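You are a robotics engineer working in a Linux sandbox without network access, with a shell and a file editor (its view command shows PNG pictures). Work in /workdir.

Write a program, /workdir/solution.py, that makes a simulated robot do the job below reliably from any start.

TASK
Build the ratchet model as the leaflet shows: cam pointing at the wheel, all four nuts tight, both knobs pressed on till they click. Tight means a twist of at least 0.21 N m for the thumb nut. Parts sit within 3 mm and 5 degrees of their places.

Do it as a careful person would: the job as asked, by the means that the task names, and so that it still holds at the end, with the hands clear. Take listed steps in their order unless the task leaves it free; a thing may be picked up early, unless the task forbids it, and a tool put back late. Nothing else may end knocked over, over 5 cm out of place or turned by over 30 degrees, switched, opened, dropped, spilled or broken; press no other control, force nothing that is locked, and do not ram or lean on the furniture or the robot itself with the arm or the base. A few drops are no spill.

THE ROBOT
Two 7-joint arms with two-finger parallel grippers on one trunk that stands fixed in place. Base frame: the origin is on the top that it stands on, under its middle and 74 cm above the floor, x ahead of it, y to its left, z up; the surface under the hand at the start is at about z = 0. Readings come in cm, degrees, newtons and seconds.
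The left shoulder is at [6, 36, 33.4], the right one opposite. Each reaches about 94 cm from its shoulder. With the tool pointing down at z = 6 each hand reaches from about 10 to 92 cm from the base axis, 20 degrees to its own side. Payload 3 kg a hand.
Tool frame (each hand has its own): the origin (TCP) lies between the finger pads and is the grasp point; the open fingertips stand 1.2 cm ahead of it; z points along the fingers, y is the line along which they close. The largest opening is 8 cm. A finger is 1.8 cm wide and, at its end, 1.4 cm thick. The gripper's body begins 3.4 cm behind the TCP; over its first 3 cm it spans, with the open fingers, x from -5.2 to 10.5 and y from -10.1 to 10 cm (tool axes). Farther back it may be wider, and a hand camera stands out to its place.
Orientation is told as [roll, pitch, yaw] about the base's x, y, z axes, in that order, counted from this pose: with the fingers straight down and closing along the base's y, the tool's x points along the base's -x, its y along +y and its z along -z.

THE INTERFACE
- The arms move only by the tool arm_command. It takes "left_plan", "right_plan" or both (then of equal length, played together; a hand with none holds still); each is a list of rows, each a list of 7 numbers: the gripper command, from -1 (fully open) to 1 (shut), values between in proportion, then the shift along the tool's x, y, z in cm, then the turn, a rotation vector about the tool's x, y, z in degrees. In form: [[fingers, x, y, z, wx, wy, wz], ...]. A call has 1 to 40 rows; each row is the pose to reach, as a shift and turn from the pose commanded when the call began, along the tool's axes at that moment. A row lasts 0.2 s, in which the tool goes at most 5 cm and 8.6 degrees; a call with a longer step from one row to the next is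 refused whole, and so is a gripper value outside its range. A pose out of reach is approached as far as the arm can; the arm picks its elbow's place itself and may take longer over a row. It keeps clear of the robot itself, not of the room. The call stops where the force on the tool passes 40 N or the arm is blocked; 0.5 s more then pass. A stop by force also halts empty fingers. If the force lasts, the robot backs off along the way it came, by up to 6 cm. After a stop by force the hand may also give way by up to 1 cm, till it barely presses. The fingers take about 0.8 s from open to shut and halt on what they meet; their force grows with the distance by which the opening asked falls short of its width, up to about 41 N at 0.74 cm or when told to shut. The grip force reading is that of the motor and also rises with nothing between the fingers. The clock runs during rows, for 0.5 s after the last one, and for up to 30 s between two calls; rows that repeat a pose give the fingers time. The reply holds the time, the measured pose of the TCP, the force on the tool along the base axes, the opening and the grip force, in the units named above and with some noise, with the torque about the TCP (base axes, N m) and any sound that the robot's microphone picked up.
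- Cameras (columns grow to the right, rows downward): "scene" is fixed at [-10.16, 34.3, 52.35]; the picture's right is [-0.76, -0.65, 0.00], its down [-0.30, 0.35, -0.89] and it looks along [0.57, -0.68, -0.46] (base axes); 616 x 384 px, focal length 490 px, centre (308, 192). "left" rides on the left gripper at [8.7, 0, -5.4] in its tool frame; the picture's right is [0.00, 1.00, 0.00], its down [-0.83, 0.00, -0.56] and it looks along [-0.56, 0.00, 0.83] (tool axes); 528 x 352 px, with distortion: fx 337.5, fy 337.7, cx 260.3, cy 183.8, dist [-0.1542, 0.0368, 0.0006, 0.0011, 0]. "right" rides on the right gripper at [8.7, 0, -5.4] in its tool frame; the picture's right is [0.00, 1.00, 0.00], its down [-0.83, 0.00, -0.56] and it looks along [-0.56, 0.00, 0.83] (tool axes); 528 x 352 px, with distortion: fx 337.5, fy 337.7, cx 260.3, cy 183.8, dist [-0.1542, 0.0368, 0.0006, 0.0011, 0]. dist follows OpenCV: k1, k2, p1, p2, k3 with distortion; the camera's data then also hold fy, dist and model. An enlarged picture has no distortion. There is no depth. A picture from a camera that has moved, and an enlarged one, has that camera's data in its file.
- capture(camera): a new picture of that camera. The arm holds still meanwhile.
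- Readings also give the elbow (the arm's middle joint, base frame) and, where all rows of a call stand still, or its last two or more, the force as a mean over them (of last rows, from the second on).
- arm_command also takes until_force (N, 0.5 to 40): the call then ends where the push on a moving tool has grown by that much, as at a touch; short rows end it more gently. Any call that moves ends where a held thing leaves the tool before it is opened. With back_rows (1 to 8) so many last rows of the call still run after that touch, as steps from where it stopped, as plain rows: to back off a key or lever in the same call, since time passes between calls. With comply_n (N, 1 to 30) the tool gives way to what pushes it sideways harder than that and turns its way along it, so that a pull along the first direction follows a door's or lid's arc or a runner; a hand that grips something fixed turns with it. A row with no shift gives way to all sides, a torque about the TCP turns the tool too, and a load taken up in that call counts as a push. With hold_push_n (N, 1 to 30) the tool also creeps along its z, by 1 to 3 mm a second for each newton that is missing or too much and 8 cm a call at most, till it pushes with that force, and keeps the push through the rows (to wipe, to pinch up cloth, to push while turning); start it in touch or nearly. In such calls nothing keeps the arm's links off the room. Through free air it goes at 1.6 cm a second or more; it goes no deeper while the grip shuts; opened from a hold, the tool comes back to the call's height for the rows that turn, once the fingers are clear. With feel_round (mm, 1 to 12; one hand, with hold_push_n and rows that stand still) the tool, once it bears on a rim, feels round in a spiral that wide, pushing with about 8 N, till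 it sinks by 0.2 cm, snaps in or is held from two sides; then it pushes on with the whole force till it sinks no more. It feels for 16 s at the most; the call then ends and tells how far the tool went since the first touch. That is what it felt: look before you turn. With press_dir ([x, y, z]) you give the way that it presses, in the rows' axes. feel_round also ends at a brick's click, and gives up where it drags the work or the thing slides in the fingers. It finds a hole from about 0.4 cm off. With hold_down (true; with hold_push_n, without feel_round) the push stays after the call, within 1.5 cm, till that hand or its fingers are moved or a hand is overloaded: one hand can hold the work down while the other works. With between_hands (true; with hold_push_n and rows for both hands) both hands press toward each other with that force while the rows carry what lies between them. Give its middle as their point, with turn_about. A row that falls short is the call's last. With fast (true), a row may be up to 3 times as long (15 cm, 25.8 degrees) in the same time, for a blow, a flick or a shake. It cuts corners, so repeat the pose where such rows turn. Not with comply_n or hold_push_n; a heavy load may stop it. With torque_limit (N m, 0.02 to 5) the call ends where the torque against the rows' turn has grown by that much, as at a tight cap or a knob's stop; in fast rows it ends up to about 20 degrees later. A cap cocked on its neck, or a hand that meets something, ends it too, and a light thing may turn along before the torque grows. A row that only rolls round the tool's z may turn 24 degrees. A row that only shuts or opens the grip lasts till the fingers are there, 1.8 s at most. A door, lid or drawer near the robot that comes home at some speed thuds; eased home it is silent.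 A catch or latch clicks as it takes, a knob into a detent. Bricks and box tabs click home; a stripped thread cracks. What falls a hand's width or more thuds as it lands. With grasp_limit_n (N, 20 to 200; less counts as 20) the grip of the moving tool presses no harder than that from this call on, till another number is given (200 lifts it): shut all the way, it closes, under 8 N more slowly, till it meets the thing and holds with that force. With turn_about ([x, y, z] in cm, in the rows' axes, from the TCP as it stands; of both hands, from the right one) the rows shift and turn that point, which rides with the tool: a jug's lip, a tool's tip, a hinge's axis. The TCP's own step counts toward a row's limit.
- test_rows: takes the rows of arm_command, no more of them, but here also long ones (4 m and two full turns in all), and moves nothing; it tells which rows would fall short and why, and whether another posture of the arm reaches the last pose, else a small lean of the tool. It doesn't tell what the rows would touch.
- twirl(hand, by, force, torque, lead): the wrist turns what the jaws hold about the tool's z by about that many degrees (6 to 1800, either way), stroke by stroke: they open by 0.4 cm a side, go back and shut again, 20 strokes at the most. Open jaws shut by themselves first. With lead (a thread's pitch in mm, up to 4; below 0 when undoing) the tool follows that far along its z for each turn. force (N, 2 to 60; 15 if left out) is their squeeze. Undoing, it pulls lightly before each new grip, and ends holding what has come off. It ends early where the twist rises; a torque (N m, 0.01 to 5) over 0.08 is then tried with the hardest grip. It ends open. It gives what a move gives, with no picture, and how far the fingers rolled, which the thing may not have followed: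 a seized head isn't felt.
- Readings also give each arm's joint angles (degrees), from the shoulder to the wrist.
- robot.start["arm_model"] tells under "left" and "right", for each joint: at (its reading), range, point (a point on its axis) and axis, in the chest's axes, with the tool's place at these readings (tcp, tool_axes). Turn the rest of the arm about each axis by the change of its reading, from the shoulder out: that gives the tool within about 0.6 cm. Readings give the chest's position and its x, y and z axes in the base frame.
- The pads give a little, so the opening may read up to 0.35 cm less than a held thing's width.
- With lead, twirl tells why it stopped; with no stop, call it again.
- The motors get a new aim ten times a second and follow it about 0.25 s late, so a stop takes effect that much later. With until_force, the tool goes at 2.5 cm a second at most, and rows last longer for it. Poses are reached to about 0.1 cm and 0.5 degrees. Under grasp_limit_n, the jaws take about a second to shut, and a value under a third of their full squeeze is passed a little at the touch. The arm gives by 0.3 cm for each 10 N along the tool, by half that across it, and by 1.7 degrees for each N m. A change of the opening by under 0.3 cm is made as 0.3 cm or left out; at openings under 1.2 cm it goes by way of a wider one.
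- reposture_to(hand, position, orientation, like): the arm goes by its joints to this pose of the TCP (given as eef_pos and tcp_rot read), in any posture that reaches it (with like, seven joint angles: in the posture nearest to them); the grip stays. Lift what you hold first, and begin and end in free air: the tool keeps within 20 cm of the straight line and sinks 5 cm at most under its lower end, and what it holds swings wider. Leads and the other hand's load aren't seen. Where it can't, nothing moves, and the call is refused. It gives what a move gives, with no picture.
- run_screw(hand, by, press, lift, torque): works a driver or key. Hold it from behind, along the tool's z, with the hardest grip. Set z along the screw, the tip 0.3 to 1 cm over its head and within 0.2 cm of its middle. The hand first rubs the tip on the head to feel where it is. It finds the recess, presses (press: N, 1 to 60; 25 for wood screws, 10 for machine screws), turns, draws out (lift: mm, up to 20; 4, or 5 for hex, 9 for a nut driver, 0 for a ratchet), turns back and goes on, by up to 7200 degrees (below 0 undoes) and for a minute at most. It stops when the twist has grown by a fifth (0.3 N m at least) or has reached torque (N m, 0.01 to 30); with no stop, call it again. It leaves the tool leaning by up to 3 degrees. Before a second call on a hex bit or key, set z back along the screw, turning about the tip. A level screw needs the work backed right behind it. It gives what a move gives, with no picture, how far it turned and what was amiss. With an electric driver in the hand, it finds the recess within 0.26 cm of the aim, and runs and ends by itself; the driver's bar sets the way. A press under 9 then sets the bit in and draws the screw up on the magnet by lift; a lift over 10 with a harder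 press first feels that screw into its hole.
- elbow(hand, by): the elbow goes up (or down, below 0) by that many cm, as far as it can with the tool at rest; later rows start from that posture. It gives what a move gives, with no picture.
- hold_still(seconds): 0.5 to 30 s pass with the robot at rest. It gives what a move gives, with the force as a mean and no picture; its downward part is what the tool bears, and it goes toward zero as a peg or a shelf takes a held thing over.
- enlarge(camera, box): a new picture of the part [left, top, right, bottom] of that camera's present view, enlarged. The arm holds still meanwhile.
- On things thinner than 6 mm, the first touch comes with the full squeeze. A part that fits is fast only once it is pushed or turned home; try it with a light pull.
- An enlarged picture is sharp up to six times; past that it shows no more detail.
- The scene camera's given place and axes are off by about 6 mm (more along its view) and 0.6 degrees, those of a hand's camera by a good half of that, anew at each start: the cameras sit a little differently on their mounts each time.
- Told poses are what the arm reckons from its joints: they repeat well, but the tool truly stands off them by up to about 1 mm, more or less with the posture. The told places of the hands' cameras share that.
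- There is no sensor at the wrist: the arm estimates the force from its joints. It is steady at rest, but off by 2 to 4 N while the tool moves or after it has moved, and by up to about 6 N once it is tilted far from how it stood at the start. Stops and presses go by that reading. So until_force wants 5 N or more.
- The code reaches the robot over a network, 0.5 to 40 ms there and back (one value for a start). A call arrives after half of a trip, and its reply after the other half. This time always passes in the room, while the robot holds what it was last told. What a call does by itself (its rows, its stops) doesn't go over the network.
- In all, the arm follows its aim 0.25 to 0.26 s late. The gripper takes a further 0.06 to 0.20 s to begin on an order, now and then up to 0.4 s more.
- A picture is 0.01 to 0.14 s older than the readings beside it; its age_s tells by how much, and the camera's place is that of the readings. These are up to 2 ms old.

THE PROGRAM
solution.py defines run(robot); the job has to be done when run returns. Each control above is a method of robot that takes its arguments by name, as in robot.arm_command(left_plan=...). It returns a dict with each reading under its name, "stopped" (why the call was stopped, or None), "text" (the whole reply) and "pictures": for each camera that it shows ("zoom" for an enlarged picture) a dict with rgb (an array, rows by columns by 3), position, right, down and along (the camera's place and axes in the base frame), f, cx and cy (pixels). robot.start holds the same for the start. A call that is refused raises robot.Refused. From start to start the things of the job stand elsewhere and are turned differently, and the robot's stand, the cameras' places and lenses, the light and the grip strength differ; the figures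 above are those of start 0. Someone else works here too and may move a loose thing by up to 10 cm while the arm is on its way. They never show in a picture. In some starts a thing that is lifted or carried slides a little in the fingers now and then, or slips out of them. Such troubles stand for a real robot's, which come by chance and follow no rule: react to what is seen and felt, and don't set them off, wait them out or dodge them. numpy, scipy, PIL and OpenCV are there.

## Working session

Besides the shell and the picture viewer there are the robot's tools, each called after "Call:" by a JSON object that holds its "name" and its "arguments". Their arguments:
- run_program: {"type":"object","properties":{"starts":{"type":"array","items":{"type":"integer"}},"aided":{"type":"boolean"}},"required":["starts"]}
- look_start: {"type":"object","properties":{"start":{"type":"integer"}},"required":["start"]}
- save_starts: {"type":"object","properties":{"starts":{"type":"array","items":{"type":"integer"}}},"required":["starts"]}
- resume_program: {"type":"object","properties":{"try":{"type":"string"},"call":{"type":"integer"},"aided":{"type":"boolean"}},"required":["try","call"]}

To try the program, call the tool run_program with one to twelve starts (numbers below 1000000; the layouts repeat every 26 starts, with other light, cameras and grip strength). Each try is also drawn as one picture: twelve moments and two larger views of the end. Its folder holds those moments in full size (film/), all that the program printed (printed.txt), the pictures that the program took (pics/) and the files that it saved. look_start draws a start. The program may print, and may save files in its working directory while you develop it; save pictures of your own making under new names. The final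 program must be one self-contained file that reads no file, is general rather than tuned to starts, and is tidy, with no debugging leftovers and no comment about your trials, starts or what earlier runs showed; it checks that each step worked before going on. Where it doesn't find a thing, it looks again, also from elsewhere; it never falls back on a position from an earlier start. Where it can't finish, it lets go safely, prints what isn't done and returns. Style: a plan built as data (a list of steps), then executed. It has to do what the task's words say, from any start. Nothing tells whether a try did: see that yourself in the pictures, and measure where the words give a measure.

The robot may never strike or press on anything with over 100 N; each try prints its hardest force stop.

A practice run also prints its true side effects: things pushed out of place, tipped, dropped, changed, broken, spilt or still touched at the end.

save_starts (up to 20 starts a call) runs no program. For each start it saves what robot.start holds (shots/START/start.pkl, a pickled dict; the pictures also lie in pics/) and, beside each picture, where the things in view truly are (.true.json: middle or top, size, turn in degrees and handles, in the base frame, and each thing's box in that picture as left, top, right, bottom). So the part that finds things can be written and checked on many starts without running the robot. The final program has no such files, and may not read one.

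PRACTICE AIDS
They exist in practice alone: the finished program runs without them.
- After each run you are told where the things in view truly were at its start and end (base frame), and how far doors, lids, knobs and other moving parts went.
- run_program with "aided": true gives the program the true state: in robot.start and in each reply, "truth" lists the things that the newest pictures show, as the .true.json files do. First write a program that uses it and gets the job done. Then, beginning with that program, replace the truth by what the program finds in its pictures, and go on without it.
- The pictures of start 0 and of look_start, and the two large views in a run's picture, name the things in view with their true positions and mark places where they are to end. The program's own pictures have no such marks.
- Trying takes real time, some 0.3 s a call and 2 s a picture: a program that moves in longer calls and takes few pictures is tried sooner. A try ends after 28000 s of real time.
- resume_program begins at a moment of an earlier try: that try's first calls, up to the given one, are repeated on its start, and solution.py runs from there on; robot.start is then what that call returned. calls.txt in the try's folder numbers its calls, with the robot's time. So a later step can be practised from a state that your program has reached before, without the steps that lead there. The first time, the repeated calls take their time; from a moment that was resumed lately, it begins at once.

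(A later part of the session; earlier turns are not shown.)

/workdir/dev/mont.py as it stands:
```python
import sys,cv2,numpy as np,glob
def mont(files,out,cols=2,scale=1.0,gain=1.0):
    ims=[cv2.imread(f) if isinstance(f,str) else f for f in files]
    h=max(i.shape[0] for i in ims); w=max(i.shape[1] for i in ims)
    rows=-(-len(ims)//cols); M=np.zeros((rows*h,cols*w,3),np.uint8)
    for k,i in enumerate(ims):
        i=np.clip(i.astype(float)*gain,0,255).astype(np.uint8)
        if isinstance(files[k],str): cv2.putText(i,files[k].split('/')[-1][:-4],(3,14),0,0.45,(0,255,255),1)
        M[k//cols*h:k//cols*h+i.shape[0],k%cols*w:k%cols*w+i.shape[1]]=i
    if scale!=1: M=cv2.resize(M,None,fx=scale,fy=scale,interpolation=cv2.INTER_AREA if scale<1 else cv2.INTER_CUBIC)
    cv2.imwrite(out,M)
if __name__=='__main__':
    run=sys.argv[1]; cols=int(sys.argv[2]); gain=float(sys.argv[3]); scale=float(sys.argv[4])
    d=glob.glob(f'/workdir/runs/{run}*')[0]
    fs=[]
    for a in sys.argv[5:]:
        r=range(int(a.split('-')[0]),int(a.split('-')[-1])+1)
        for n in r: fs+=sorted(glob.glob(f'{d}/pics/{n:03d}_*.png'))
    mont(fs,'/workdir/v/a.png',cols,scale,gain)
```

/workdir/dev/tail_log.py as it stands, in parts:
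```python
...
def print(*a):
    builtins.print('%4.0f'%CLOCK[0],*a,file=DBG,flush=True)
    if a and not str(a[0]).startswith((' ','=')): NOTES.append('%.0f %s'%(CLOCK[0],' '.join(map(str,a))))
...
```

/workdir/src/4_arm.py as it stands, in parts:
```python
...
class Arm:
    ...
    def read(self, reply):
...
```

```bash
cd /workdir/runs; awk '/== step 4 /{f=1} /== step 5 /{f=0} f' 069_start59/dbg.txt | cut -c1-160; awk '/== step 4 /{f=1} /does not sit/{f=0} f' 068_start40/dbg.txt | grep -E "take|grasp|width" | cut -c1-160 | tail -4;  awk '/== step 19 /{f=1} /== step 20 /{f=0} f' 069_start66/dbg.txt | grep -E "twists|stroke" | cut -c1-60 | awk '{printf "%s %s %s %s %s| ", $2,$3,$4,$5,($2=="stroke"?$7:"")}' | sed 's/\[[^|]*//g'; echo; cd ../dev; cat > _a.py <<'EOF'
from off import *
rows=[]
for d in sorted(glob.glob('/workdir/runs/06[589]_start*')):
    txt=open(d+'/dbg.txt').read(); F=np.median([float(x) for x in re.findall(r'width 2.7\d ([\d.]+)',txt)] or [0]); r=[]
    for blk in txt.split('== step')[1:]:
        if 'tighten' in blk.split('\n')[0]:
            t=[float(x) for x in re.findall(r'twists (\S+)',blk)]; r.append('%.2f:%s'%(t[0],','.join('%.2f'%(x-t[0]) for x in t[1:])))
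    rows.append((F,d[23:],r))
for F,n,r in sorted(rows): print(n,F,' '.join(r)[:150])
EOF
python3 _a.py
```

```text
 186 == step 4 put the green pawl on its pin
 186   take green pawl right lean 0 lift [ 0.   0.  10.5] cost 48/18 
 194    68 hover green pawl [ 34.16 -35.1   -0.01 -15.65] d [ 0.09 -0.24 -0.01  0.11] 0.97/1.00 T [32.1, -34.5, 1.1] -17.0 t0
 199    69 grasp green pawl [ 34.11 -35.16  -0.05 -15.72] d [-0.05 -0.06 -0.05 -0.07] 0.98/0.66 T [32.1, -34.5, 1.1] -17.0 t0
 202    width 1.89 35.9
 204    REF [ -44.   11.   51. -147.  162.  208.   84.] -> [  -3.    2.   26. -156.   81.  183.   39.] [ 46.8 -29.4  14. ] guard 8.8>11.9 w 1.89
 206    REF [ -28.    7.   43. -152.  120.  196.   62.] -> [  -3.    2.   26. -156.   81.  183.   39.] [ 46.8 -29.4  14. ] guard 11.9>11.9 w 1.89
 212    70 hold green pawl [ 33.3  -15.05  10.63 -96.59] d [-0.05 -0.14  0.18 -4.81] 0.94/0.34 T [33.5, -12.7, 11.4] -93.0 t4
 212    71 base base [ 30.36 -10.07   0.   -91.28] d [-0.06 -0.03 -0.01  0.03] 1.00/0.72 T [30.5, -10.0, 3.7] -91.0 t0
 216    72 hold green pawl [ 33.21 -15.01   4.52 -93.31] d [-0.01 -0.06  0.04 -2.23] 0.94/0.35 T [33.2, -12.6, 5.3] -87.0 t4
 216    73 base base [ 30.36 -10.08  -0.01 -91.32] d [-0.   -0.01 -0.02 -0.04] 0.97/0.76 T [30.5, -10.0, 3.7] -91.0 t0
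 218    down 2.11 [1.5 1.5 0.1]
 219    down 2.08 [ 2.3 -0.3  0.3]
 224    STOP stopped in row 3 (right hand): it sank and bears again, or is held from two sides; the commanded pose is now t
 224    STOP stopped in row 3 (right hand): it sank and bears again, or is held from two sides; the commanded pose is now t
 225    down 1.15 [1.3 0.4 1. ]
 226    down 1.14 [0.9 0.1 0.9]
 230    74 base base [ 30.34 -10.09  -0.01 -91.22] d [-0.01 -0.01  0.    0.1 ] 1.00/0.87 T [30.5, -10.0, 3.7] -91.0 t0
 230    75 placed green pawl [ 33.22 -14.97   1.92 -91.66] d [-0.02 -0.02  0.33 -0.45] 0.58/1.00 T [33.2, -12.9, 4.1] -85.0 t12
 230    placed [ 0.02 -0.02  0.33 -0.45]
 172   take green pawl left lean -12 lift [ 0.   0.  10.5] cost 47/26 
 214   take green pawl right lean 36 lift [ 4.62  3.83 10.5 ] cost 51/34 
 235    92 grasp green pawl [  22.98  -37.32   -0.   -148.97] d [-0.08 -0.02 -0.01 -8.44] 0.94/0.60 T [24.8, -35.9, 1.1] -141.0 t0
 238    width 1.94 33.2
twists -0.036 | stroke 255/296 togo 1876 8.10| stroke 246/296 togo 1630 7.99| stroke 245/296 togo 1385 7.99| stroke 244/296 togo 1141 7.84| stroke 244/296 togo 897 7.71| stroke 245/296 togo 652 7.71| stroke 242/296 togo 409 7.58| stroke 243/296 togo 166 7.42| stroke 243/296 togo -77 7.42| stroke 46/296 togo -123 7.43| twists 0.024 | stroke 104/296 togo -227 7.42| twists 0.038 | stroke 186/296 togo -414 7.33| twists 0.042 | stroke 185/296 togo -599 7.42| twists 0.025 | stroke 188/296 togo -787 7.44| twists 0.019 | stroke 186/296 togo -973 7.32| twists 0.026 | stroke 186/296 togo -1159 7.42| twists 0.012 | stroke 187/296 togo -1346 7.42| twists 0.006 | stroke 187/296 togo -1533 7.43| twists 0.020 | stroke 185/296 togo -1718 7.40| twists 0.027 | stroke 187/296 togo -1905 7.42| twists -0.092 | stroke 120/281 togo -120 7.41| stroke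 15/281 togo -140 7.44| twists 0.015 | 
40 0.0 
33 24.0 -0.12:0.14 0.02:0.24 -0.12:0.24 -0.09:0.18
34 24.2 -0.09:0.17 -0.05:0.15 -0.06:0.13 -0.16:0.21
51 25.0 0.07:0.09,0.09,0.13 0.09:0.13 0.11:0.09,0.05,0.07,0.10 0.11:0.09,0.09,0.12
66 25.0 -0.01:0.05,0.06,0.01,0.09,0.09,0.10 -0.04:0.06,0.07,0.08,0.06,0.05,0.06,0.05,0.04,0.06,0.06,-0.06,0.05 -0.11:0.11 -0.07:0.14
41 26.25 -0.17:0.20 -0.17:0.14 -0.20:0.16 -0.22:0.18
31 26.8 
62 27.0 0.06:0.21 0.07:0.17 0.03:0.17 0.02:0.15
29 28.0 0.02:0.14 -0.01:0.15 -0.02:0.19 0.02:0.12
39 28.15 0.09:0.05,0.16 0.04:0.14 0.02:0.15 0.00:0.11
50 29.450000000000003 -0.03:0.26 -0.01:0.20 -0.07:0.24 -0.03:0.21
42 30.1 -0.01:0.19 -0.01:0.22 -0.01:0.22 0.01:0.23
52 30.1 0.02:0.13 -0.01:0.17 -0.01:0.12
27 30.8 0.05:0.19 0.02:0.16 0.04:0.16 -0.01:0.29
37 31.1 0.07:0.20 0.07:0.16 0.09:0.18 0.10:0.18
47 32.0 0.03:0.09,0.15 0.00:0.16 -0.02:0.19 -0.03:0.24
57 32.1 -0.05:0.24 -0.00:0.17 0.04:0.10,0.19 0.10:0.16
40 32.9 -0.04:0.19 -0.04:0.15 -0.06:0.17 -0.05:0.17
32 33.9 0.27:0.11 0.21:0.17 0.20:0.21 0.23:0.15
28 34.9 0.09:0.24 0.08:0.26 0.09:0.25 0.09:0.23
49 35.4 0.08:0.26 -0.04:0.24 0.18:0.22 0.03:0.26
72 35.75 0.00:0.18 0.00:0.15 0.03:0.17 -0.01:0.17
59 35.8 0.18:0.20 0.04:0.24 0.16:0.17 0.12:0.24
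30 35.95 0.10:0.21 0.10:0.15 0.10:0.18 0.09:0.17
45 36.3 0.20:0.19 0.21:0.21 0.20:0.24 0.23:0.19
48 37.1 0.16:0.15 0.11:0.15 0.14:0.17 0.15:0.17
44 38.1 0.04:0.19 0.01:0.16 -0.09:0.26 0.01:0.25
35 38.150000000000006 -0.02:0.20 -0.07:0.20 -0.06:0.24 -0.01:0.20
44 38.2 -0.01:0.24 -0.11:0.31 -0.07:0.25 -0.04:0.14
46 38.95 0.00:0.18 0.09:0.10 -0.01:0.24 -0.07:0.25
46 39.0 
36 39.150000000000006 -0.02:0.24 -0.05:0.35 0.02:0.27 -0.00:0.35
56 41.8 0.07:0.31 0.08:0.28 0.10:0.28 0.14:0.27
26 42.3 -0.04:0.22 -0.05:0.17 -0.13:0.31 -0.13:0.24
38 42.4 -0.03:0.21 -0.09:0.23 -0.06:0.20 -0.05:0.20
43 43.8 0.18:0.21 0.18:0.32 0.12:0.30 0.18:0.26
```

```bash
cd /workdir; ls; wc -l src/*; ls dev | head -80; ls runs | tail -15
```

```text
dev
pics
runs
shots
solution.py
src
start0
v
   114 src/1_basics.py
   178 src/2_parts.py
    75 src/3_room.py
   382 src/4_arm.py
   151 src/5_views.py
   243 src/6_fitting.py
   115 src/6_fitting_b.py
   293 src/7_scene.py
   353 src/8_planner.py
   616 src/9_job.py
  2520 total
_a.py
_e.py
build.py
cal007.npy
ck.py
diag.py
drops.py
e1.py
ed.py
fit0.py
guard.py
guard2.py
guard3.py
guard4.py
guard5.py
guard6.py
guardD.pkl
guardx.npy
haul.py
hunt.py
kin.py
knob.py
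lg.py
lib.py
lib_old.py
lo.py
lv.py
maps.py
mont.py
near.py
near2.py
near3.py
off.py
old_job.py
orc.py
probe_lib.py
ref.py
sh.py
shape.py
study.py
t.py
t2.py
t3.py
t_cal.py
t_fk.py
t_kin.py
tail_a.py
tail_d.py
tail_log.py
tail_p.py
tail_q.py
tail_r.py
tail_survey.py
tail_x.py
terms.py
why.py
068_start40
068_start44
068_start46
069_start41
069_start42
069_start47
069_start48
069_start51
069_start52
069_start56
069_start57
069_start59
069_start62
069_start66
069_start72
```

```bash
cd /workdir; cat src/9_job.py
```

```text
# ---------------------------------------------------------------- the work

IN_HAND = (0.15, 0.02, 0.05, 0, 0, 2)    # with y along the closing line and z up
SLID_IN_HAND = (0.3, 0.02, 0.3, 0.5, 4, 1.5)
ON_SEAT = (0.05, 0.05, 0.5, 0, 0, 10)
HAUL_LIFT = 0.8    # the base slides evenly only while the corner that is drawn is eased off the table
THREAD_LEAD = 0.125 / 360    # cm for each degree
OVERTURN = 120    # how far a nut is turned past the end of its thread before it is tried
TEST_ROLL, TIGHT_TWIST = 60, 0.1    # degrees; N m that the arm still reads on average once the fingers have slid
TRIES = 12


@dataclass
class Place:
    """Where a part belongs on the base."""
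    kind: Kind
    seat: np.ndarray    # its pose when it is home
    entry: float        # height of the top of what it goes onto
    rest: float = 0.0   # how high over its seat it stays until it is screwed or pressed home
    beside: tuple = ()  # the places of the parts that can swing and must lie right before it goes on


class Builder:
    """Carries out the steps of the plan."""

    def __init__(self, robot):
        self.room = Room()
        self.scene = Scene(self.room)
        self.arms = [Arm(robot, side, self.room) for side in ("right", "left")]
        self.arms[0].other, self.arms[1].other = self.arms[::-1]
        for arm in self.arms:
            arm.camera = Camera(arm)
        self.arm = self.arms[0]    # the one at work
        self.origin = None         # where its load was taken up
        self.target = np.eye(4)    # the pose that it last set out for
        self.strayed = set()       # the kinds of which a part has been missed at its place

    @property
    def base(self):
        return self.scene.things(BASE)[0]

    def seated(self, place):
        """The part that has been put in a place, if any."""
        return next((thing for thing in self.scene.things(place.kind)
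                     if thing.seat is not None and apart(thing.seat, place.seat) < 1), None)

    # ------------------------------------------------------------ looking

    def clear_up(self):
        """Take both hands from wherever they start to their resting places, high over the table."""
        balls = np.vstack([arm.chain.balls(arm.joints) for arm in self.arms])
        radii = np.tile(BALLS[:, 3], 2) + 2
        near_walls = [(np.array([0.0, 1.0]), -52.0), (np.array([-1.0, 0.0]), -72.0)]
        self.room.walls = [(normal, min(offset, (balls[:, :2] @ normal - radii).min())) for normal, offset in near_walls]
        for arm in self.arms[::-1]:
            if arm.tool[2, 3] < TALLEST + 6:
                arm.move(raised(arm.tool, TALLEST + 6 - arm.tool[2, 3]), until_force=15)
            arm.travel(arm.rest)
        self.room.walls = near_walls

    def survey(self):
        """Find the wall, the fixed things and the parts, and measure the right hand's camera on the base."""
        scene, camera = self.scene, self.arm.camera
        if not scene.stations:
            self.clear_up()
        self.room.things, scene.sightings = [], []
        for eye, target in (((34, -36, 52), (36, -46, 0)), ((38, -32, 56), (38, -54, 0)), ((30, -26, 50), (32, -40, 0))):
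            views = scene.look_from(camera, eye, target)
            if wall := side_wall(*table_masks(views)[:2]):
                break
        else:
            raise Trouble("the table's edge was not found")
        self.room.walls[0], scene.stations = wall, [views]
        scene.scan(camera, views)
        for x, y, target_x, target_y in STATIONS:
            with suppress(Trouble):
                scene.stations.append(scene.look_from(camera, (x, wall[1] + y, 48), (target_x, wall[1] + target_y, 0)))
                scene.scan(camera, scene.stations[-1])
        scene.chart()
        scene.search(camera, self.arm.tool[:3, 3], [BASE])
        if not scene.things(BASE):
            raise Trouble("the base was not found")
        scene.calibrate(camera)
        scene.chart()
        if scene.missing():
            scene.search(camera, self.arm.tool[:3, 3])
            scene.chart()

    def use(self, arm):
        """Make an arm the working one."""
        self.room.update([arm.load])
        arm.other.travel(arm.other.rest, tolerance=4)
        self.arm = arm
        if not arm.camera.calibrated:
            self.scene.look_from(arm.camera, (34, -8, 50), (34, -12, 0))
            self.scene.calibrate(arm.camera)

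    def close_up(self, thing, margin):
        return self.arm.camera.close(carry(thing.frame, thing.kind.middle), min(thing.kind.reach + margin, 6))

    def measure_base(self, views):
        base, others, slack = self.base, self.scene.others(self.base), (0.5, 0.5, 0.08, 0.1, 0.1, 2)
        match = refine(BASE, base.frame, views, others, slack)
        if match.support < 0.8:
            match = max(match, locate(BASE, base.frame, views, others, 1.0, slack), key=lambda match: match.support)
        if DEBUG: DEBUG('base', views, BASE, base.frame, [match])
        if match.support < 0.6:
            raise Astray(base)
        self.scene.move_base(match.frame)

    def measure_seated(self, thing, overhead=False):
        """See how a part sits on the base; returns how far it is from its seat."""
        if overhead:
            self.scene.look_over(self.arm.camera, carry(thing.frame, thing.kind.middle), height=26)
        self.measure_base([self.arm.camera.wide()])
        views = [self.close_up(thing, 1.0)] + [self.arm.camera.wide() for _ in range(thing.kind is COVER)]
        others = self.scene.others(thing)
        match = max(refine(thing.kind, thing.frame, views, others, ON_SEAT),
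                    locate(thing.kind, thing.frame, views, others, 0.5, ON_SEAT), key=lambda match: match.support)
        match = turned_right(match, views, others)
        if DEBUG: DEBUG('placed', views, thing.kind, thing.frame, [match])
        error = unscrew(inverse(thing.frame) @ match.frame)
        if match.support > 0.45 and match.shown > 0.04 and length(error[:2]) < 0.3:
            return error
        if overhead:
            raise Astray(thing, "is not in its place")
        return self.measure_seated(thing, overhead=True)

    def check_hold(self):
        """See how the load sits in the fingers."""
        arm, thing = self.arm, self.arm.load
        views, axes = [self.close_up(thing, 0.8)], levelled(arm.tool @ upright(0, 0, 0, 90))[:3, :3] @ turn("z", 90)
        match = locate(thing.kind, thing.frame, views, (), 0.3, IN_HAND, (1, 0, 0, 0, 0, 0), axes)
        if match.support < 0.7:
            slid = locate(thing.kind, thing.frame, views, (), 1.0, SLID_IN_HAND, (1, 0, 1, 0, 1, 0), axes)
            match = slid if slid.support > match.support + 0.3 else match
        if DEBUG: DEBUG('hold', views, thing.kind, thing.frame, [match])
        if match.support > 0.7:
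            arm.grip, thing.frame = inverse(arm.tool) @ match.frame, match.frame

    # ------------------------------------------------------------ taking and putting down

    def come_over(self, arm, approach):
        self.use(arm)
        self.target = approach.tool
        arm.travel(approach.hover)
        if not arm.load:
            arm.set_fingers(approach.opening)
        arm.settle()

    def first_approach(self, planner, tools, opening, lift):
        for arm in self.arms:
            for approach in planner.approaches(arm, tools, [opening], [(0, lift)]):
                return arm, approach
        raise Trouble(f"the {planner.kind.name} is out of reach")

    def descend(self, approach, tool):
        """Go down from over a pose to it, with empty fingers; tells whether the way was free."""
        arm = self.arm
        arm.move(pose(0.75 * approach.lift) @ tool)
        for force in (8, 9):
            if not arm.move(tool, until_force=force)["stopped"] or arm.tool[2, 3] < tool[2, 3] + 0.2:
                return True
        if DEBUG: print('   blocked', (arm.tool - tool)[:3, 3], arm.force, 'lowest %.2f' % lowest_of_hand(arm.tool))
        arm.failed.append(approach.tool)
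        return False

    def take(self, way):
        arm, thing, approach, kind = way.arm, way.thing, way.take, way.thing.kind
        grip, others = inverse(thing.frame) @ approach.tool, self.scene.others(thing)

        def note(match):
            thing.frame = match.frame if kind.closing or thing.toppled else pose(match.frame[:3, 3], thing.frame[:3, :3])

        self.come_over(arm, approach)
        views = [self.close_up(thing, 1.2)] + [arm.camera.wide() for _ in range(kind is COVER)]
        match = locate(kind, thing.frame, views, others)
        if match.support < 0.75 and thing.frame[2, 3] < 0.3 and not thing.toppled:
            rival = recognise(kind, views, carry(thing.frame, kind.middle), 2, others)
            match = rival if rival and rival.support > match.support + 0.1 else match
        match = turned_right(match, views, others)
        if DEBUG: DEBUG('hover', views, kind, thing.frame, [match])
        if match.support > 0.35:
            note(match)
        elif match.shown > 0.3:
            raise Astray(thing)
        change = unscrew(inverse(approach.tool) @ thing.frame @ grip)
        if length(change[:3]) > 1.2 or length(change[3:]) > 12:
            raise Trouble(f"the {kind.name} stands otherwise than was thought")
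        if not self.descend(approach, thing.frame @ grip):
            raise Astray(thing)
        if way.rough and lowest_of_hand(arm.tool) < 0.3:
            arm.shift((0, 0, 0.03 - lowest_of_hand(arm.tool)), step=0.1, until_force=6)
        if not way.rough:
            views.append(self.close_up(thing, 0.6))
            near = locate(kind, thing.frame, views[-1:], others, 0.3)
            if DEBUG: DEBUG('grasp', views, kind, thing.frame, [near])
            if near.support < 0.3:
                far = locate(kind, thing.frame, views[-1:], others, 1.5)
                if far.support > 0.6 and apart(far.frame, thing.frame) > 0.5:
                    raise Astray(thing)
            start = near.frame if near.support > 0.4 else thing.frame
            match = refine(kind, start, views, others, (0.2, 0.2, 0.1, 0, 0, 2), (0.2, 0.1))
            if match.support > 0.3:
                note(match)
            arm.move(thing.frame @ grip)
        arm.set_fingers(0)
        if DEBUG: print('   width', arm.width, arm.settle()[arm.side + '_finger_force'])
        if arm.width < 0.7 or not (way.rough or -0.8 < arm.width - kind.width < 0.25):
            raise Astray(thing, "is not between the fingers")
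        pinched = thing.centre if way.rough else thing.frame[:3, 3]
        thing.frame = pose(arm.tool[:3, 1] * ((arm.tool[:3, 3] - pinched) @ arm.tool[:3, 1])) @ thing.frame
        arm.load, arm.grip = thing, inverse(arm.tool) @ thing.frame
        self.origin = Approach(arm.tool, arm.joints, approach.hover, approach.lift, approach.opening, 0)
        if arm.shift(approach.lift)["stopped"]:
            raise Trouble(f"the {kind.name} caught on something")

    def set_down(self, approach):
        """Put the load on the table."""
        arm, thing = self.arm, self.arm.load
        self.come_over(arm, approach)
        arm.move(pose(0.15 * approach.lift) @ approach.tool, until_force=10)
        arm.move(raised(approach.tool, 0.6), until_force=10)
        arm.move(raised(approach.tool, -min(0.3, lowest_of_hand(approach.tool) - 0.05)), step=0.3, until_force=7)
        arm.load, thing.frame = None, upright(*thing.frame[:2, 3], 0, yaw_of(thing.frame))
        arm.set_fingers(min(arm.width + 0.8, max(approach.opening, arm.width + 0.5)))
        arm.move(pose(approach.lift) @ approach.tool)
        self.room.update()
        return thing

    def relay(self, way):
        """Move a thing to a free spot on the table."""
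        self.take(way)
        thing = self.set_down(way.put)
        if way.rough:
            self.arm.set_fingers(OPEN)
            self.scene.find_again(self.arm.camera, thing)

    def slide_out(self, thing, arm, approach, shift):
        """Draw a thing out of a corner with one fingertip."""
        self.come_over(arm, approach)
        with suppress(Refusal):
            arm.move(raised(approach.tool, 0.6), until_force=10)
            arm.move(raised(pose(shift) @ approach.tool, 0.6), until_force=10)
            arm.shift((0, 0, -1.1), step=0.15, until_force=6)
        if DEBUG: print('   touch', (arm.tool - pose(shift) @ approach.tool)[:3, 3], arm.force, arm.joints)
        arm.shift((0, 0, -0.2))
        arm.shift(-shift, step=0.4, hold_push_n=8)
        if DEBUG: print('   drawn', (arm.tool - approach.tool)[:3, 3], arm.force, arm.joints)
        arm.rise_to(approach.height)
        self.scene.fallen.add(thing.kind)
        self.scene.find_again(arm.camera, thing)

    def way_to_free(self, thing):
        """A way to take a loose neighbour of a thing to a distance."""
        neighbours = [other for other in self.scene.others(thing) if other.seat is None and other.kind is not BASE
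                      and not other.toppled and apart(other.frame, thing.frame) < 11 + other.kind.extent]
        reserved = length(MAP[..., :2] - thing.centre[:2]) < 14
        return first(way for other in sorted(neighbours, key=lambda other: apart(other.frame, thing.frame))
                     for way in Planner(self.room, other).relays(self.arms, None, LEANS, reserved))

    def fetch(self, place):
        """Take up a part in a hold that will put it in a place, and return that way; a fallen part is seen to first."""
        kind, leans = place.kind, (0,) if place.kind is NUT else LEANS
        for _ in range(10):
            goal = self.base.frame @ place.seat
            if not self.scene.loose(kind):
                self.scene.find(self.arm.camera, kind, goal[:3, 3])
            loose = sorted(self.scene.loose(kind), key=lambda thing: (not thing.toppled, apart(thing.frame, goal)))
            if not loose:
                raise Trouble(f"no {kind.name} was found")
            planners = [Planner(self.room, thing) for thing in [thing for thing in loose if thing.frame[2, 3] > 0.3] or loose]
            if loose[0].toppled:
                way = first(Planner(self.room, loose[0]).rightings(self.arms))
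            elif way := first(way for planner in planners for way in planner.ways(
                    self.arms, planner.thing.frame, [goal], leans, self.base.centre[:2])):
                self.take(way)
                return way
            else:
                way = first(way for planner in planners for way in planner.relays(self.arms, goal, leans))
                if not way and not any(planners[0].stops(self.arms, goal, leans)) and self.make_room(([place.seat[:2, 3]], 26.0)):
                    continue
            if way := way or self.way_to_free(loose[0]):
                self.relay(way)
            elif slide := first(Planner(self.room, loose[0]).slides(self.arms)):
                self.slide_out(loose[0], *slide)
            else:
                break
        raise Astray(loose[0], "cannot be brought to its place")
< truncated lines 292-312 >
...draw_base(self, haul):
        arm, base = haul.arm, self.base
        grip = inverse(base.frame) @ haul.take.tool
        self.come_over(arm, haul.take)
        self.measure_base([arm.camera.wide()])
        if not self.descend(haul.take, base.frame @ grip):
            raise Astray(base, "is in the hand's way")
        arm.set_fingers(0)
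        if not 0.5 < arm.width < 1.4:
            raise Astray(base, "is not between the fingers")
        start, pieces = arm.tool, int(length(haul.shift) / 4) + 1
        arm.shift((0, 0, HAUL_LIFT), step=0.2)
        for _ in range(pieces):
            if arm.shift(haul.shift / pieces, step=0.15)["stopped"] or arm.width < 0.5:
                arm.failed.append(haul.take.tool)
                break
            if DEBUG: print('   drawn', arm.force, arm.width, (arm.tool - start)[:3, 3].round(1))
        else:
            arm.shift((0, 0, -HAUL_LIFT), step=0.2)
        arm.set_fingers(POST_OPENING)
        place = arm.tool[:3, 3] * (1, 1, 0)
        arm.rise_to(haul.take.height)
        distance = round(length(place[:2] - start[:2, 3]))
        spin = yaw_of(drawn_along(base.frame, haul.post, haul.shift / length(haul.shift), distance)[-1])
        guesses = [upright(*place, spin + error) @ pose(-haul.post * (1, 1, 0)) for error in (0, 10, -10, 20, -20)]
        self.scene.move_base(guesses[0])
        self.room.update()
        self.scene.find_base(self.scene.look_over(arm.camera, base.frame[:3, 3]), guesses)
        if DEBUG: print('   base turned', wrapped(yaw_of(base.frame) - spin).round(), 'more than thought')

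    def bring(self, place, approach):
        """Carry the load to just above what it goes onto; returns the seat that it is lined up with."""
        arm, thing = self.arm, self.arm.load
        seat = inverse(self.base.frame) @ approach.tool @ arm.grip
        seat = place.seat if thing.kind.closing else pose(place.seat[:3, 3], turn("z", yaw_of(seat)))

        def go_to(height, **guards):
            return arm.move(raised(self.base.frame @ seat, height - seat[2, 3]) @ inverse(arm.grip), **guards)

        self.come_over(arm, approach)
        self.check_hold()
        views = [arm.camera.wide()]
        self.measure_base(views)
        arm.failed.append(approach.tool)
        go_to(min(thing.frame[2, 3], CARRY_HEIGHT - 1.5))
        go_to(place.entry + 0.7, until_force=10)
        self.check_hold()
        self.measure_base(views + [arm.camera.wide()])
        go_to(place.entry + 0.3, step=0.3)
        return seat

    def lower(self, place, seat):
        """Let the load down its post, feeling for the way in if it comes to stand on the rim."""
        arm, thing = self.arm, self.arm.load
        goal = raised(self.base.frame @ seat, place.rest)
        on_rim = max(place.entry - goal[2, 3] - 1.0, (place.entry - goal[2, 3]) / 2)
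        for force in (7, 10, 10, 12):
            arm.move(raised(goal, -0.25) @ inverse(arm.grip), step=0.3, until_force=force)
            height = thing.frame[2, 3] - goal[2, 3]
            if DEBUG: print('   down %.2f' % height, arm.force)
            if height < 0.15:
                break
            if force == 10 and height > on_rim:
                arm.play(np.zeros((3, 6)), hold_push_n=8, feel_round=3, press_dir=(-arm.tool[2, :3]).tolist())
                if thing.frame[2, 3] < goal[2, 3] + height - 0.15:
                    goal = pose((*thing.frame[:2, 3], goal[2, 3]), goal[:3, :3])
        if height > on_rim:
            raise Trouble(f"the {thing.kind.name} does not go onto its post")
        thing.proud = height

    def put(self, place):
        """Fetch a part, put it on its post, and see that it sits well; if it does not, it counts as loose again."""
        thing = self.seated(place)
        if not thing:
            for neighbour in place.beside:
                self.put(neighbour)
            way = self.fetch(place)
            arm, thing = way.arm, way.thing
            seat = self.bring(place, way.put)
            thing.proud, clicks = np.inf, arm.clicks
            with suppress(Slipped):
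                self.lower(place, seat)
            arm.load, thing.seat, thing.clicked = None, raised(seat, place.rest), arm.clicks > clicks
            self.scene.move_base(self.base.frame)
            arm.set_fingers(release_opening(thing.kind))
            arm.rise_to(way.put.height)
            arm.set_fingers(OPEN)
        try:
            error = self.measure_seated(thing)
        except Astray as trouble:
            trouble.thing.seat = None
            self.strayed.add(trouble.thing.kind)
            raise
        if DEBUG: print('   placed', error[[0, 1, 2, 5]].round(2))
        thing.proud = min(thing.proud, error[2])
        if thing.proud > 0.4 or (thing.kind.closing and abs(error[5]) > 3.5):
            thing.frame, thing.seat = thing.frame @ screw(error), None
            raise Trouble(f"the {thing.kind.name} does not sit well")

    def mean_twist(self):
        """The twist against the hand as it rolls on in small steps."""
        readings = []
        for _ in range(TEST_ROLL // 3):
            self.arm.roll(3)
            readings.append(self.arm.twist)
        if DEBUG: print('   twists %.3f' % np.mean(readings), np.round(readings, 2))
        return np.mean(readings)

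    def tighten(self, place):
        """Screw a nut down stroke by stroke, until it holds against the hardest grip and the fingers slide round it."""
        nut = self.seated(place)
        planner = Planner(self.room, nut)
        options = [(option, arm) for arm in self.arms if (option := planner.sweep(arm))]
        if not options:
            raise Trouble("there is no room to turn the nut")
        (_, approach, stroke), arm = min(options, key=lambda pair: pair[0][0] + 25 * self.arms.index(pair[1]))
        grip = inverse(nut.frame) @ approach.tool
        self.come_over(arm, approach)
        self.measure_base([arm.camera.wide()])
        if not self.descend(approach, nut.frame @ grip):
            raise Astray(self.base, "is in the hand's way")
        idle = self.mean_twist()
        arm.roll(-TEST_ROLL)
        to_go = (nut.seat[2, 3] - place.seat[2, 3]) / THREAD_LEAD
        while to_go > -1800:
            arm.move(nut.frame @ grip, step=0.3)
            start = arm.joints[6]
            arm.set_fingers(0)
            if abs(arm.width - NUT.width) > 0.4:
                raise Astray(self.base, "has no nut between the fingers")
            if to_go < -OVERTURN and self.mean_twist() - idle > TIGHT_TWIST:
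                break
            roll = min(stroke - (arm.joints[6] - start), max(to_go + OVERTURN + 20, 180 if to_go < -OVERTURN else 0))
            arm.roll(roll, 0.1 + np.clip(to_go, 0, roll) * THREAD_LEAD, torque_limit=0.8)
            to_go -= max(arm.joints[6] - start, 20)
            nut.seat = pose(place.seat[:3, 3] + (0, 0, max(to_go, 0) * THREAD_LEAD), nut.seat[:3, :3])
            self.scene.move_base(self.base.frame)
            if DEBUG: print('   stroke %.0f/%.0f togo %.0f z %.2f' % (arm.joints[6] - start, stroke, to_go, arm.tool[2, 3]), arm.force, arm.twist)
            arm.set_fingers(approach.opening)
            arm.roll(start - arm.joints[6], -0.1)
        else:
            raise Trouble("the nut does not come tight")
        arm.set_fingers(approach.opening)
        arm.rise_to(approach.height)
        arm.set_fingers(OPEN)
        error = self.measure_seated(nut)
        if DEBUG: print('   nut home', error[[0, 1, 2]].round(2))
        if error[2] > 0.3:
            nut.seat = raised(nut.seat, error[2])
            raise Trouble("the nut is not down on the cover")

    def press(self, place):
        """Press a knob down its shaft with shut fingers until it clicks."""
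        knob = self.seated(place)
        planner, top = Planner(self.room, knob), pose((0, 0, place.kind.height + FINGERTIP), FINGERS_DOWN)
        tools = [frame @ top for frame in turned_round(place.kind, knob.frame)]
        arm, approach = self.first_approach(planner, tools, 0, 3.0)
        grip = inverse(knob.frame) @ approach.tool
        self.come_over(arm, approach)
        self.measure_base([arm.camera.wide()])
        arm.move(raised(knob.frame @ grip, 0.5), until_force=10)
        for force in (28, 33):
            clicks = arm.clicks
            arm.move(raised(knob.frame @ grip, -1.8), step=0.08, until_force=force)
            knob.clicked |= arm.clicks > clicks
            if DEBUG: print('   pressed', knob.clicked, arm.force, (arm.tool - knob.frame @ grip)[:3, 3].round(2))
            arm.move(raised(knob.frame @ grip, 0.5))
            if knob.clicked:
                break
        arm.move(pose(approach.lift) @ knob.frame @ grip)
        if not knob.clicked:
            raise Trouble(f"the {knob.kind.name} did not click")
        knob.seat = pose(place.seat[:3, 3], knob.seat[:3, :3])

    def aim(self, cam_place, knob_place):
        """See that the cam still points at the wheel; if not, turn it back by its knob."""
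        cam, knob = self.seated(cam_place), self.seated(knob_place)
        for _ in range(7):
            self.room.update()
            error = self.measure_seated(cam, overhead=True)[5]
            if DEBUG: print('   cam off by %.1f' % error)
            if abs(error) < 2:
                return
            grip, planner = grip_for(knob.kind, 0, 0), Planner(self.room, knob)
            tools = [frame @ grip for frame in turned_round(knob.kind, knob.frame)]
            arm, approach = self.first_approach(planner, tools, knob.kind.width + 0.8, 4.0)
            grip = inverse(knob.frame) @ approach.tool
            self.come_over(arm, approach)
            self.measure_base([arm.camera.wide()])
            if not self.descend(approach, knob.frame @ grip):
                raise Astray(self.base, "is in the hand's way")
            arm.set_fingers(0)
            arm.roll(np.clip(error, -50, 50))
            arm.set_fingers(approach.opening)
            arm.shift(approach.lift)
            arm.set_fingers(OPEN)
        raise Trouble("the cam does not point at the wheel")

    def withdraw(self):
        self.back_off()
        self.room.update()
        for arm in (self.arm, self.arm.other):
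            arm.travel(arm.rest)

    # ------------------------------------------------------------ when something goes wrong

    def back_off(self):
        """Let go of what is not carried, rise from the work, and put any load back where it came from."""
        arm = self.arm
        if not arm.load and arm.fingers == 1 and arm.width > 0.3:
            arm.set_fingers(arm.width + 0.7)
        with suppress(Trouble):
            height = arm.load.frame[2, 3] if arm.load else arm.tool[2, 3] - 2
            if height < CARRY_HEIGHT:
                arm.shift((0, 0, CARRY_HEIGHT - height))
        return [self.set_down(self.origin)] if arm.load else []

    def recover(self, trouble):
        """Back off and bring what is known of the table up to date."""
        if isinstance(trouble, Refusal):
            self.arm.failed.append(self.target)
        doubted, scene = self.back_off(), self.scene
        if not self.arm.camera.calibrated:
            self.use(self.arms[0])
        if not self.arm.camera.calibrated:
            return
        thing = getattr(trouble, "thing", None)
        self.arm.set_fingers(OPEN)
        if thing and thing.kind is not BASE and thing.seat is None:
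            doubted.append(thing)
            if thing.kind.falls and (isinstance(trouble, Slipped) or thing.kind in self.strayed):
                scene.fallen.add(thing.kind)
            self.strayed.add(thing.kind)
        else:
            scene.find_base(scene.look_over(self.arm.camera, self.base.frame[:3, 3]))
        for thing in set(doubted):
            scene.find_again(self.arm.camera, thing)

    def attempt(self, step):
        """Carry out a step, with several tries; returns the last trouble if it could not be done."""
        trouble = None
        for arm in self.arms:
            arm.failed = []
        for _ in range(TRIES):
            try:
                if trouble:
                    self.recover(trouble)
                step.action(self, *step.arguments)
                return None
            except (Trouble, ValueError, IndexError, cv2.error) as error:
                print(f"{step.words}: {error}")
                trouble = error
        return trouble


# ---------------------------------------------------------------- the plan

@dataclass
class Step:
    words: str
    action: object
    arguments: tuple = ()


def putting(place, where):
    return Step(f"put the {place.kind.name} {where}", Builder.put, (place,))


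STATIONS = [(32, 42, 34, 40), (34, 70, 36, 70), (22, 55, 14, 55), (26, 18, 18, 14), (52, 15, 56, 11)]
STUD_TOP = FACE + 5.7
PAWLS = (Place(GREEN_PAWL, upright(*PAWL_PINS[0], FACE), FACE + 2.2), Place(RED_PAWL, upright(*PAWL_PINS[1], FACE), FACE + 2.2))
CAM_PLACE = Place(CAM, upright(*CAM_PIN, FACE), FACE + 2.2, beside=PAWLS)
NUTS = [Place(NUT, upright(*stud, 5.88), STUD_TOP, rest=0.74) for stud in STUDS]
KNOBS = [Place(YELLOW_KNOB, upright(*CAM_PIN, 6.1), FACE + 5.8, rest=0.18),
         Place(PURPLE_KNOB, upright(*MAIN_POST, 6.1), FACE + 6.0, rest=0.18)]
PLAN = [
    Step("find the parts", Builder.survey),
    Step("make room for the works", Builder.make_room, (ROOM_FOR_WORKS,)),
    putting(Place(BUSH, upright(*MAIN_POST, FACE), FACE + 2.8), "on the main post"),
    putting(Place(WHEEL, upright(*MAIN_POST, FACE + 1.0), FACE + 2.8), "on the bush"),
    *(putting(place, "on its pin") for place in PAWLS),
    putting(CAM_PLACE, "between the pawls, pointing at the wheel"),
    putting(Place(BLOCK, upright(1.8, 5.2, FACE), FACE + 1.6, beside=PAWLS[:1]), "beside the green pawl"),
    putting(Place(BLOCK, upright(1.8, -5.2, FACE, 180), FACE + 1.6, beside=PAWLS[1:]), "beside the red pawl"),
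    Step("make room for the spacers", Builder.make_room, (ROOM_FOR_SPACERS,)),
    *(putting(Place(SPACER, upright(*stud, FACE), STUD_TOP), f"on stud {n}") for n, stud in enumerate(STUDS, 1)),
    putting(Place(COVER, upright(0, 0, FACE + 3.8), FACE + 6.0, beside=(*PAWLS, CAM_PLACE)), "on the spacers"),
    Step("make room for the nuts", Builder.make_room, (ROOM_FOR_NUTS,)),
    *(step for n, place in enumerate(NUTS, 1)
      for step in (putting(place, f"on stud {n}"), Step(f"tighten nut {n}", Builder.tighten, (place,)))),
    *(step for place in KNOBS
      for step in (putting(place, "on its shaft"), Step(f"press the {place.kind.name} on", Builder.press, (place,)))),
    Step("see that the cam points at the wheel", Builder.aim, (CAM_PLACE, KNOBS[0])),
    Step("take the hands clear", Builder.withdraw),
]


def run(robot):
    builder = Builder(robot)
    for number, step in enumerate(PLAN):
        if builder.attempt(step):
            builder.attempt(PLAN[-1])
            print("Not done: " + "; ".join(step.words for step in PLAN[number:]) + ".")
            return
    print("The ratchet model is built.")
```

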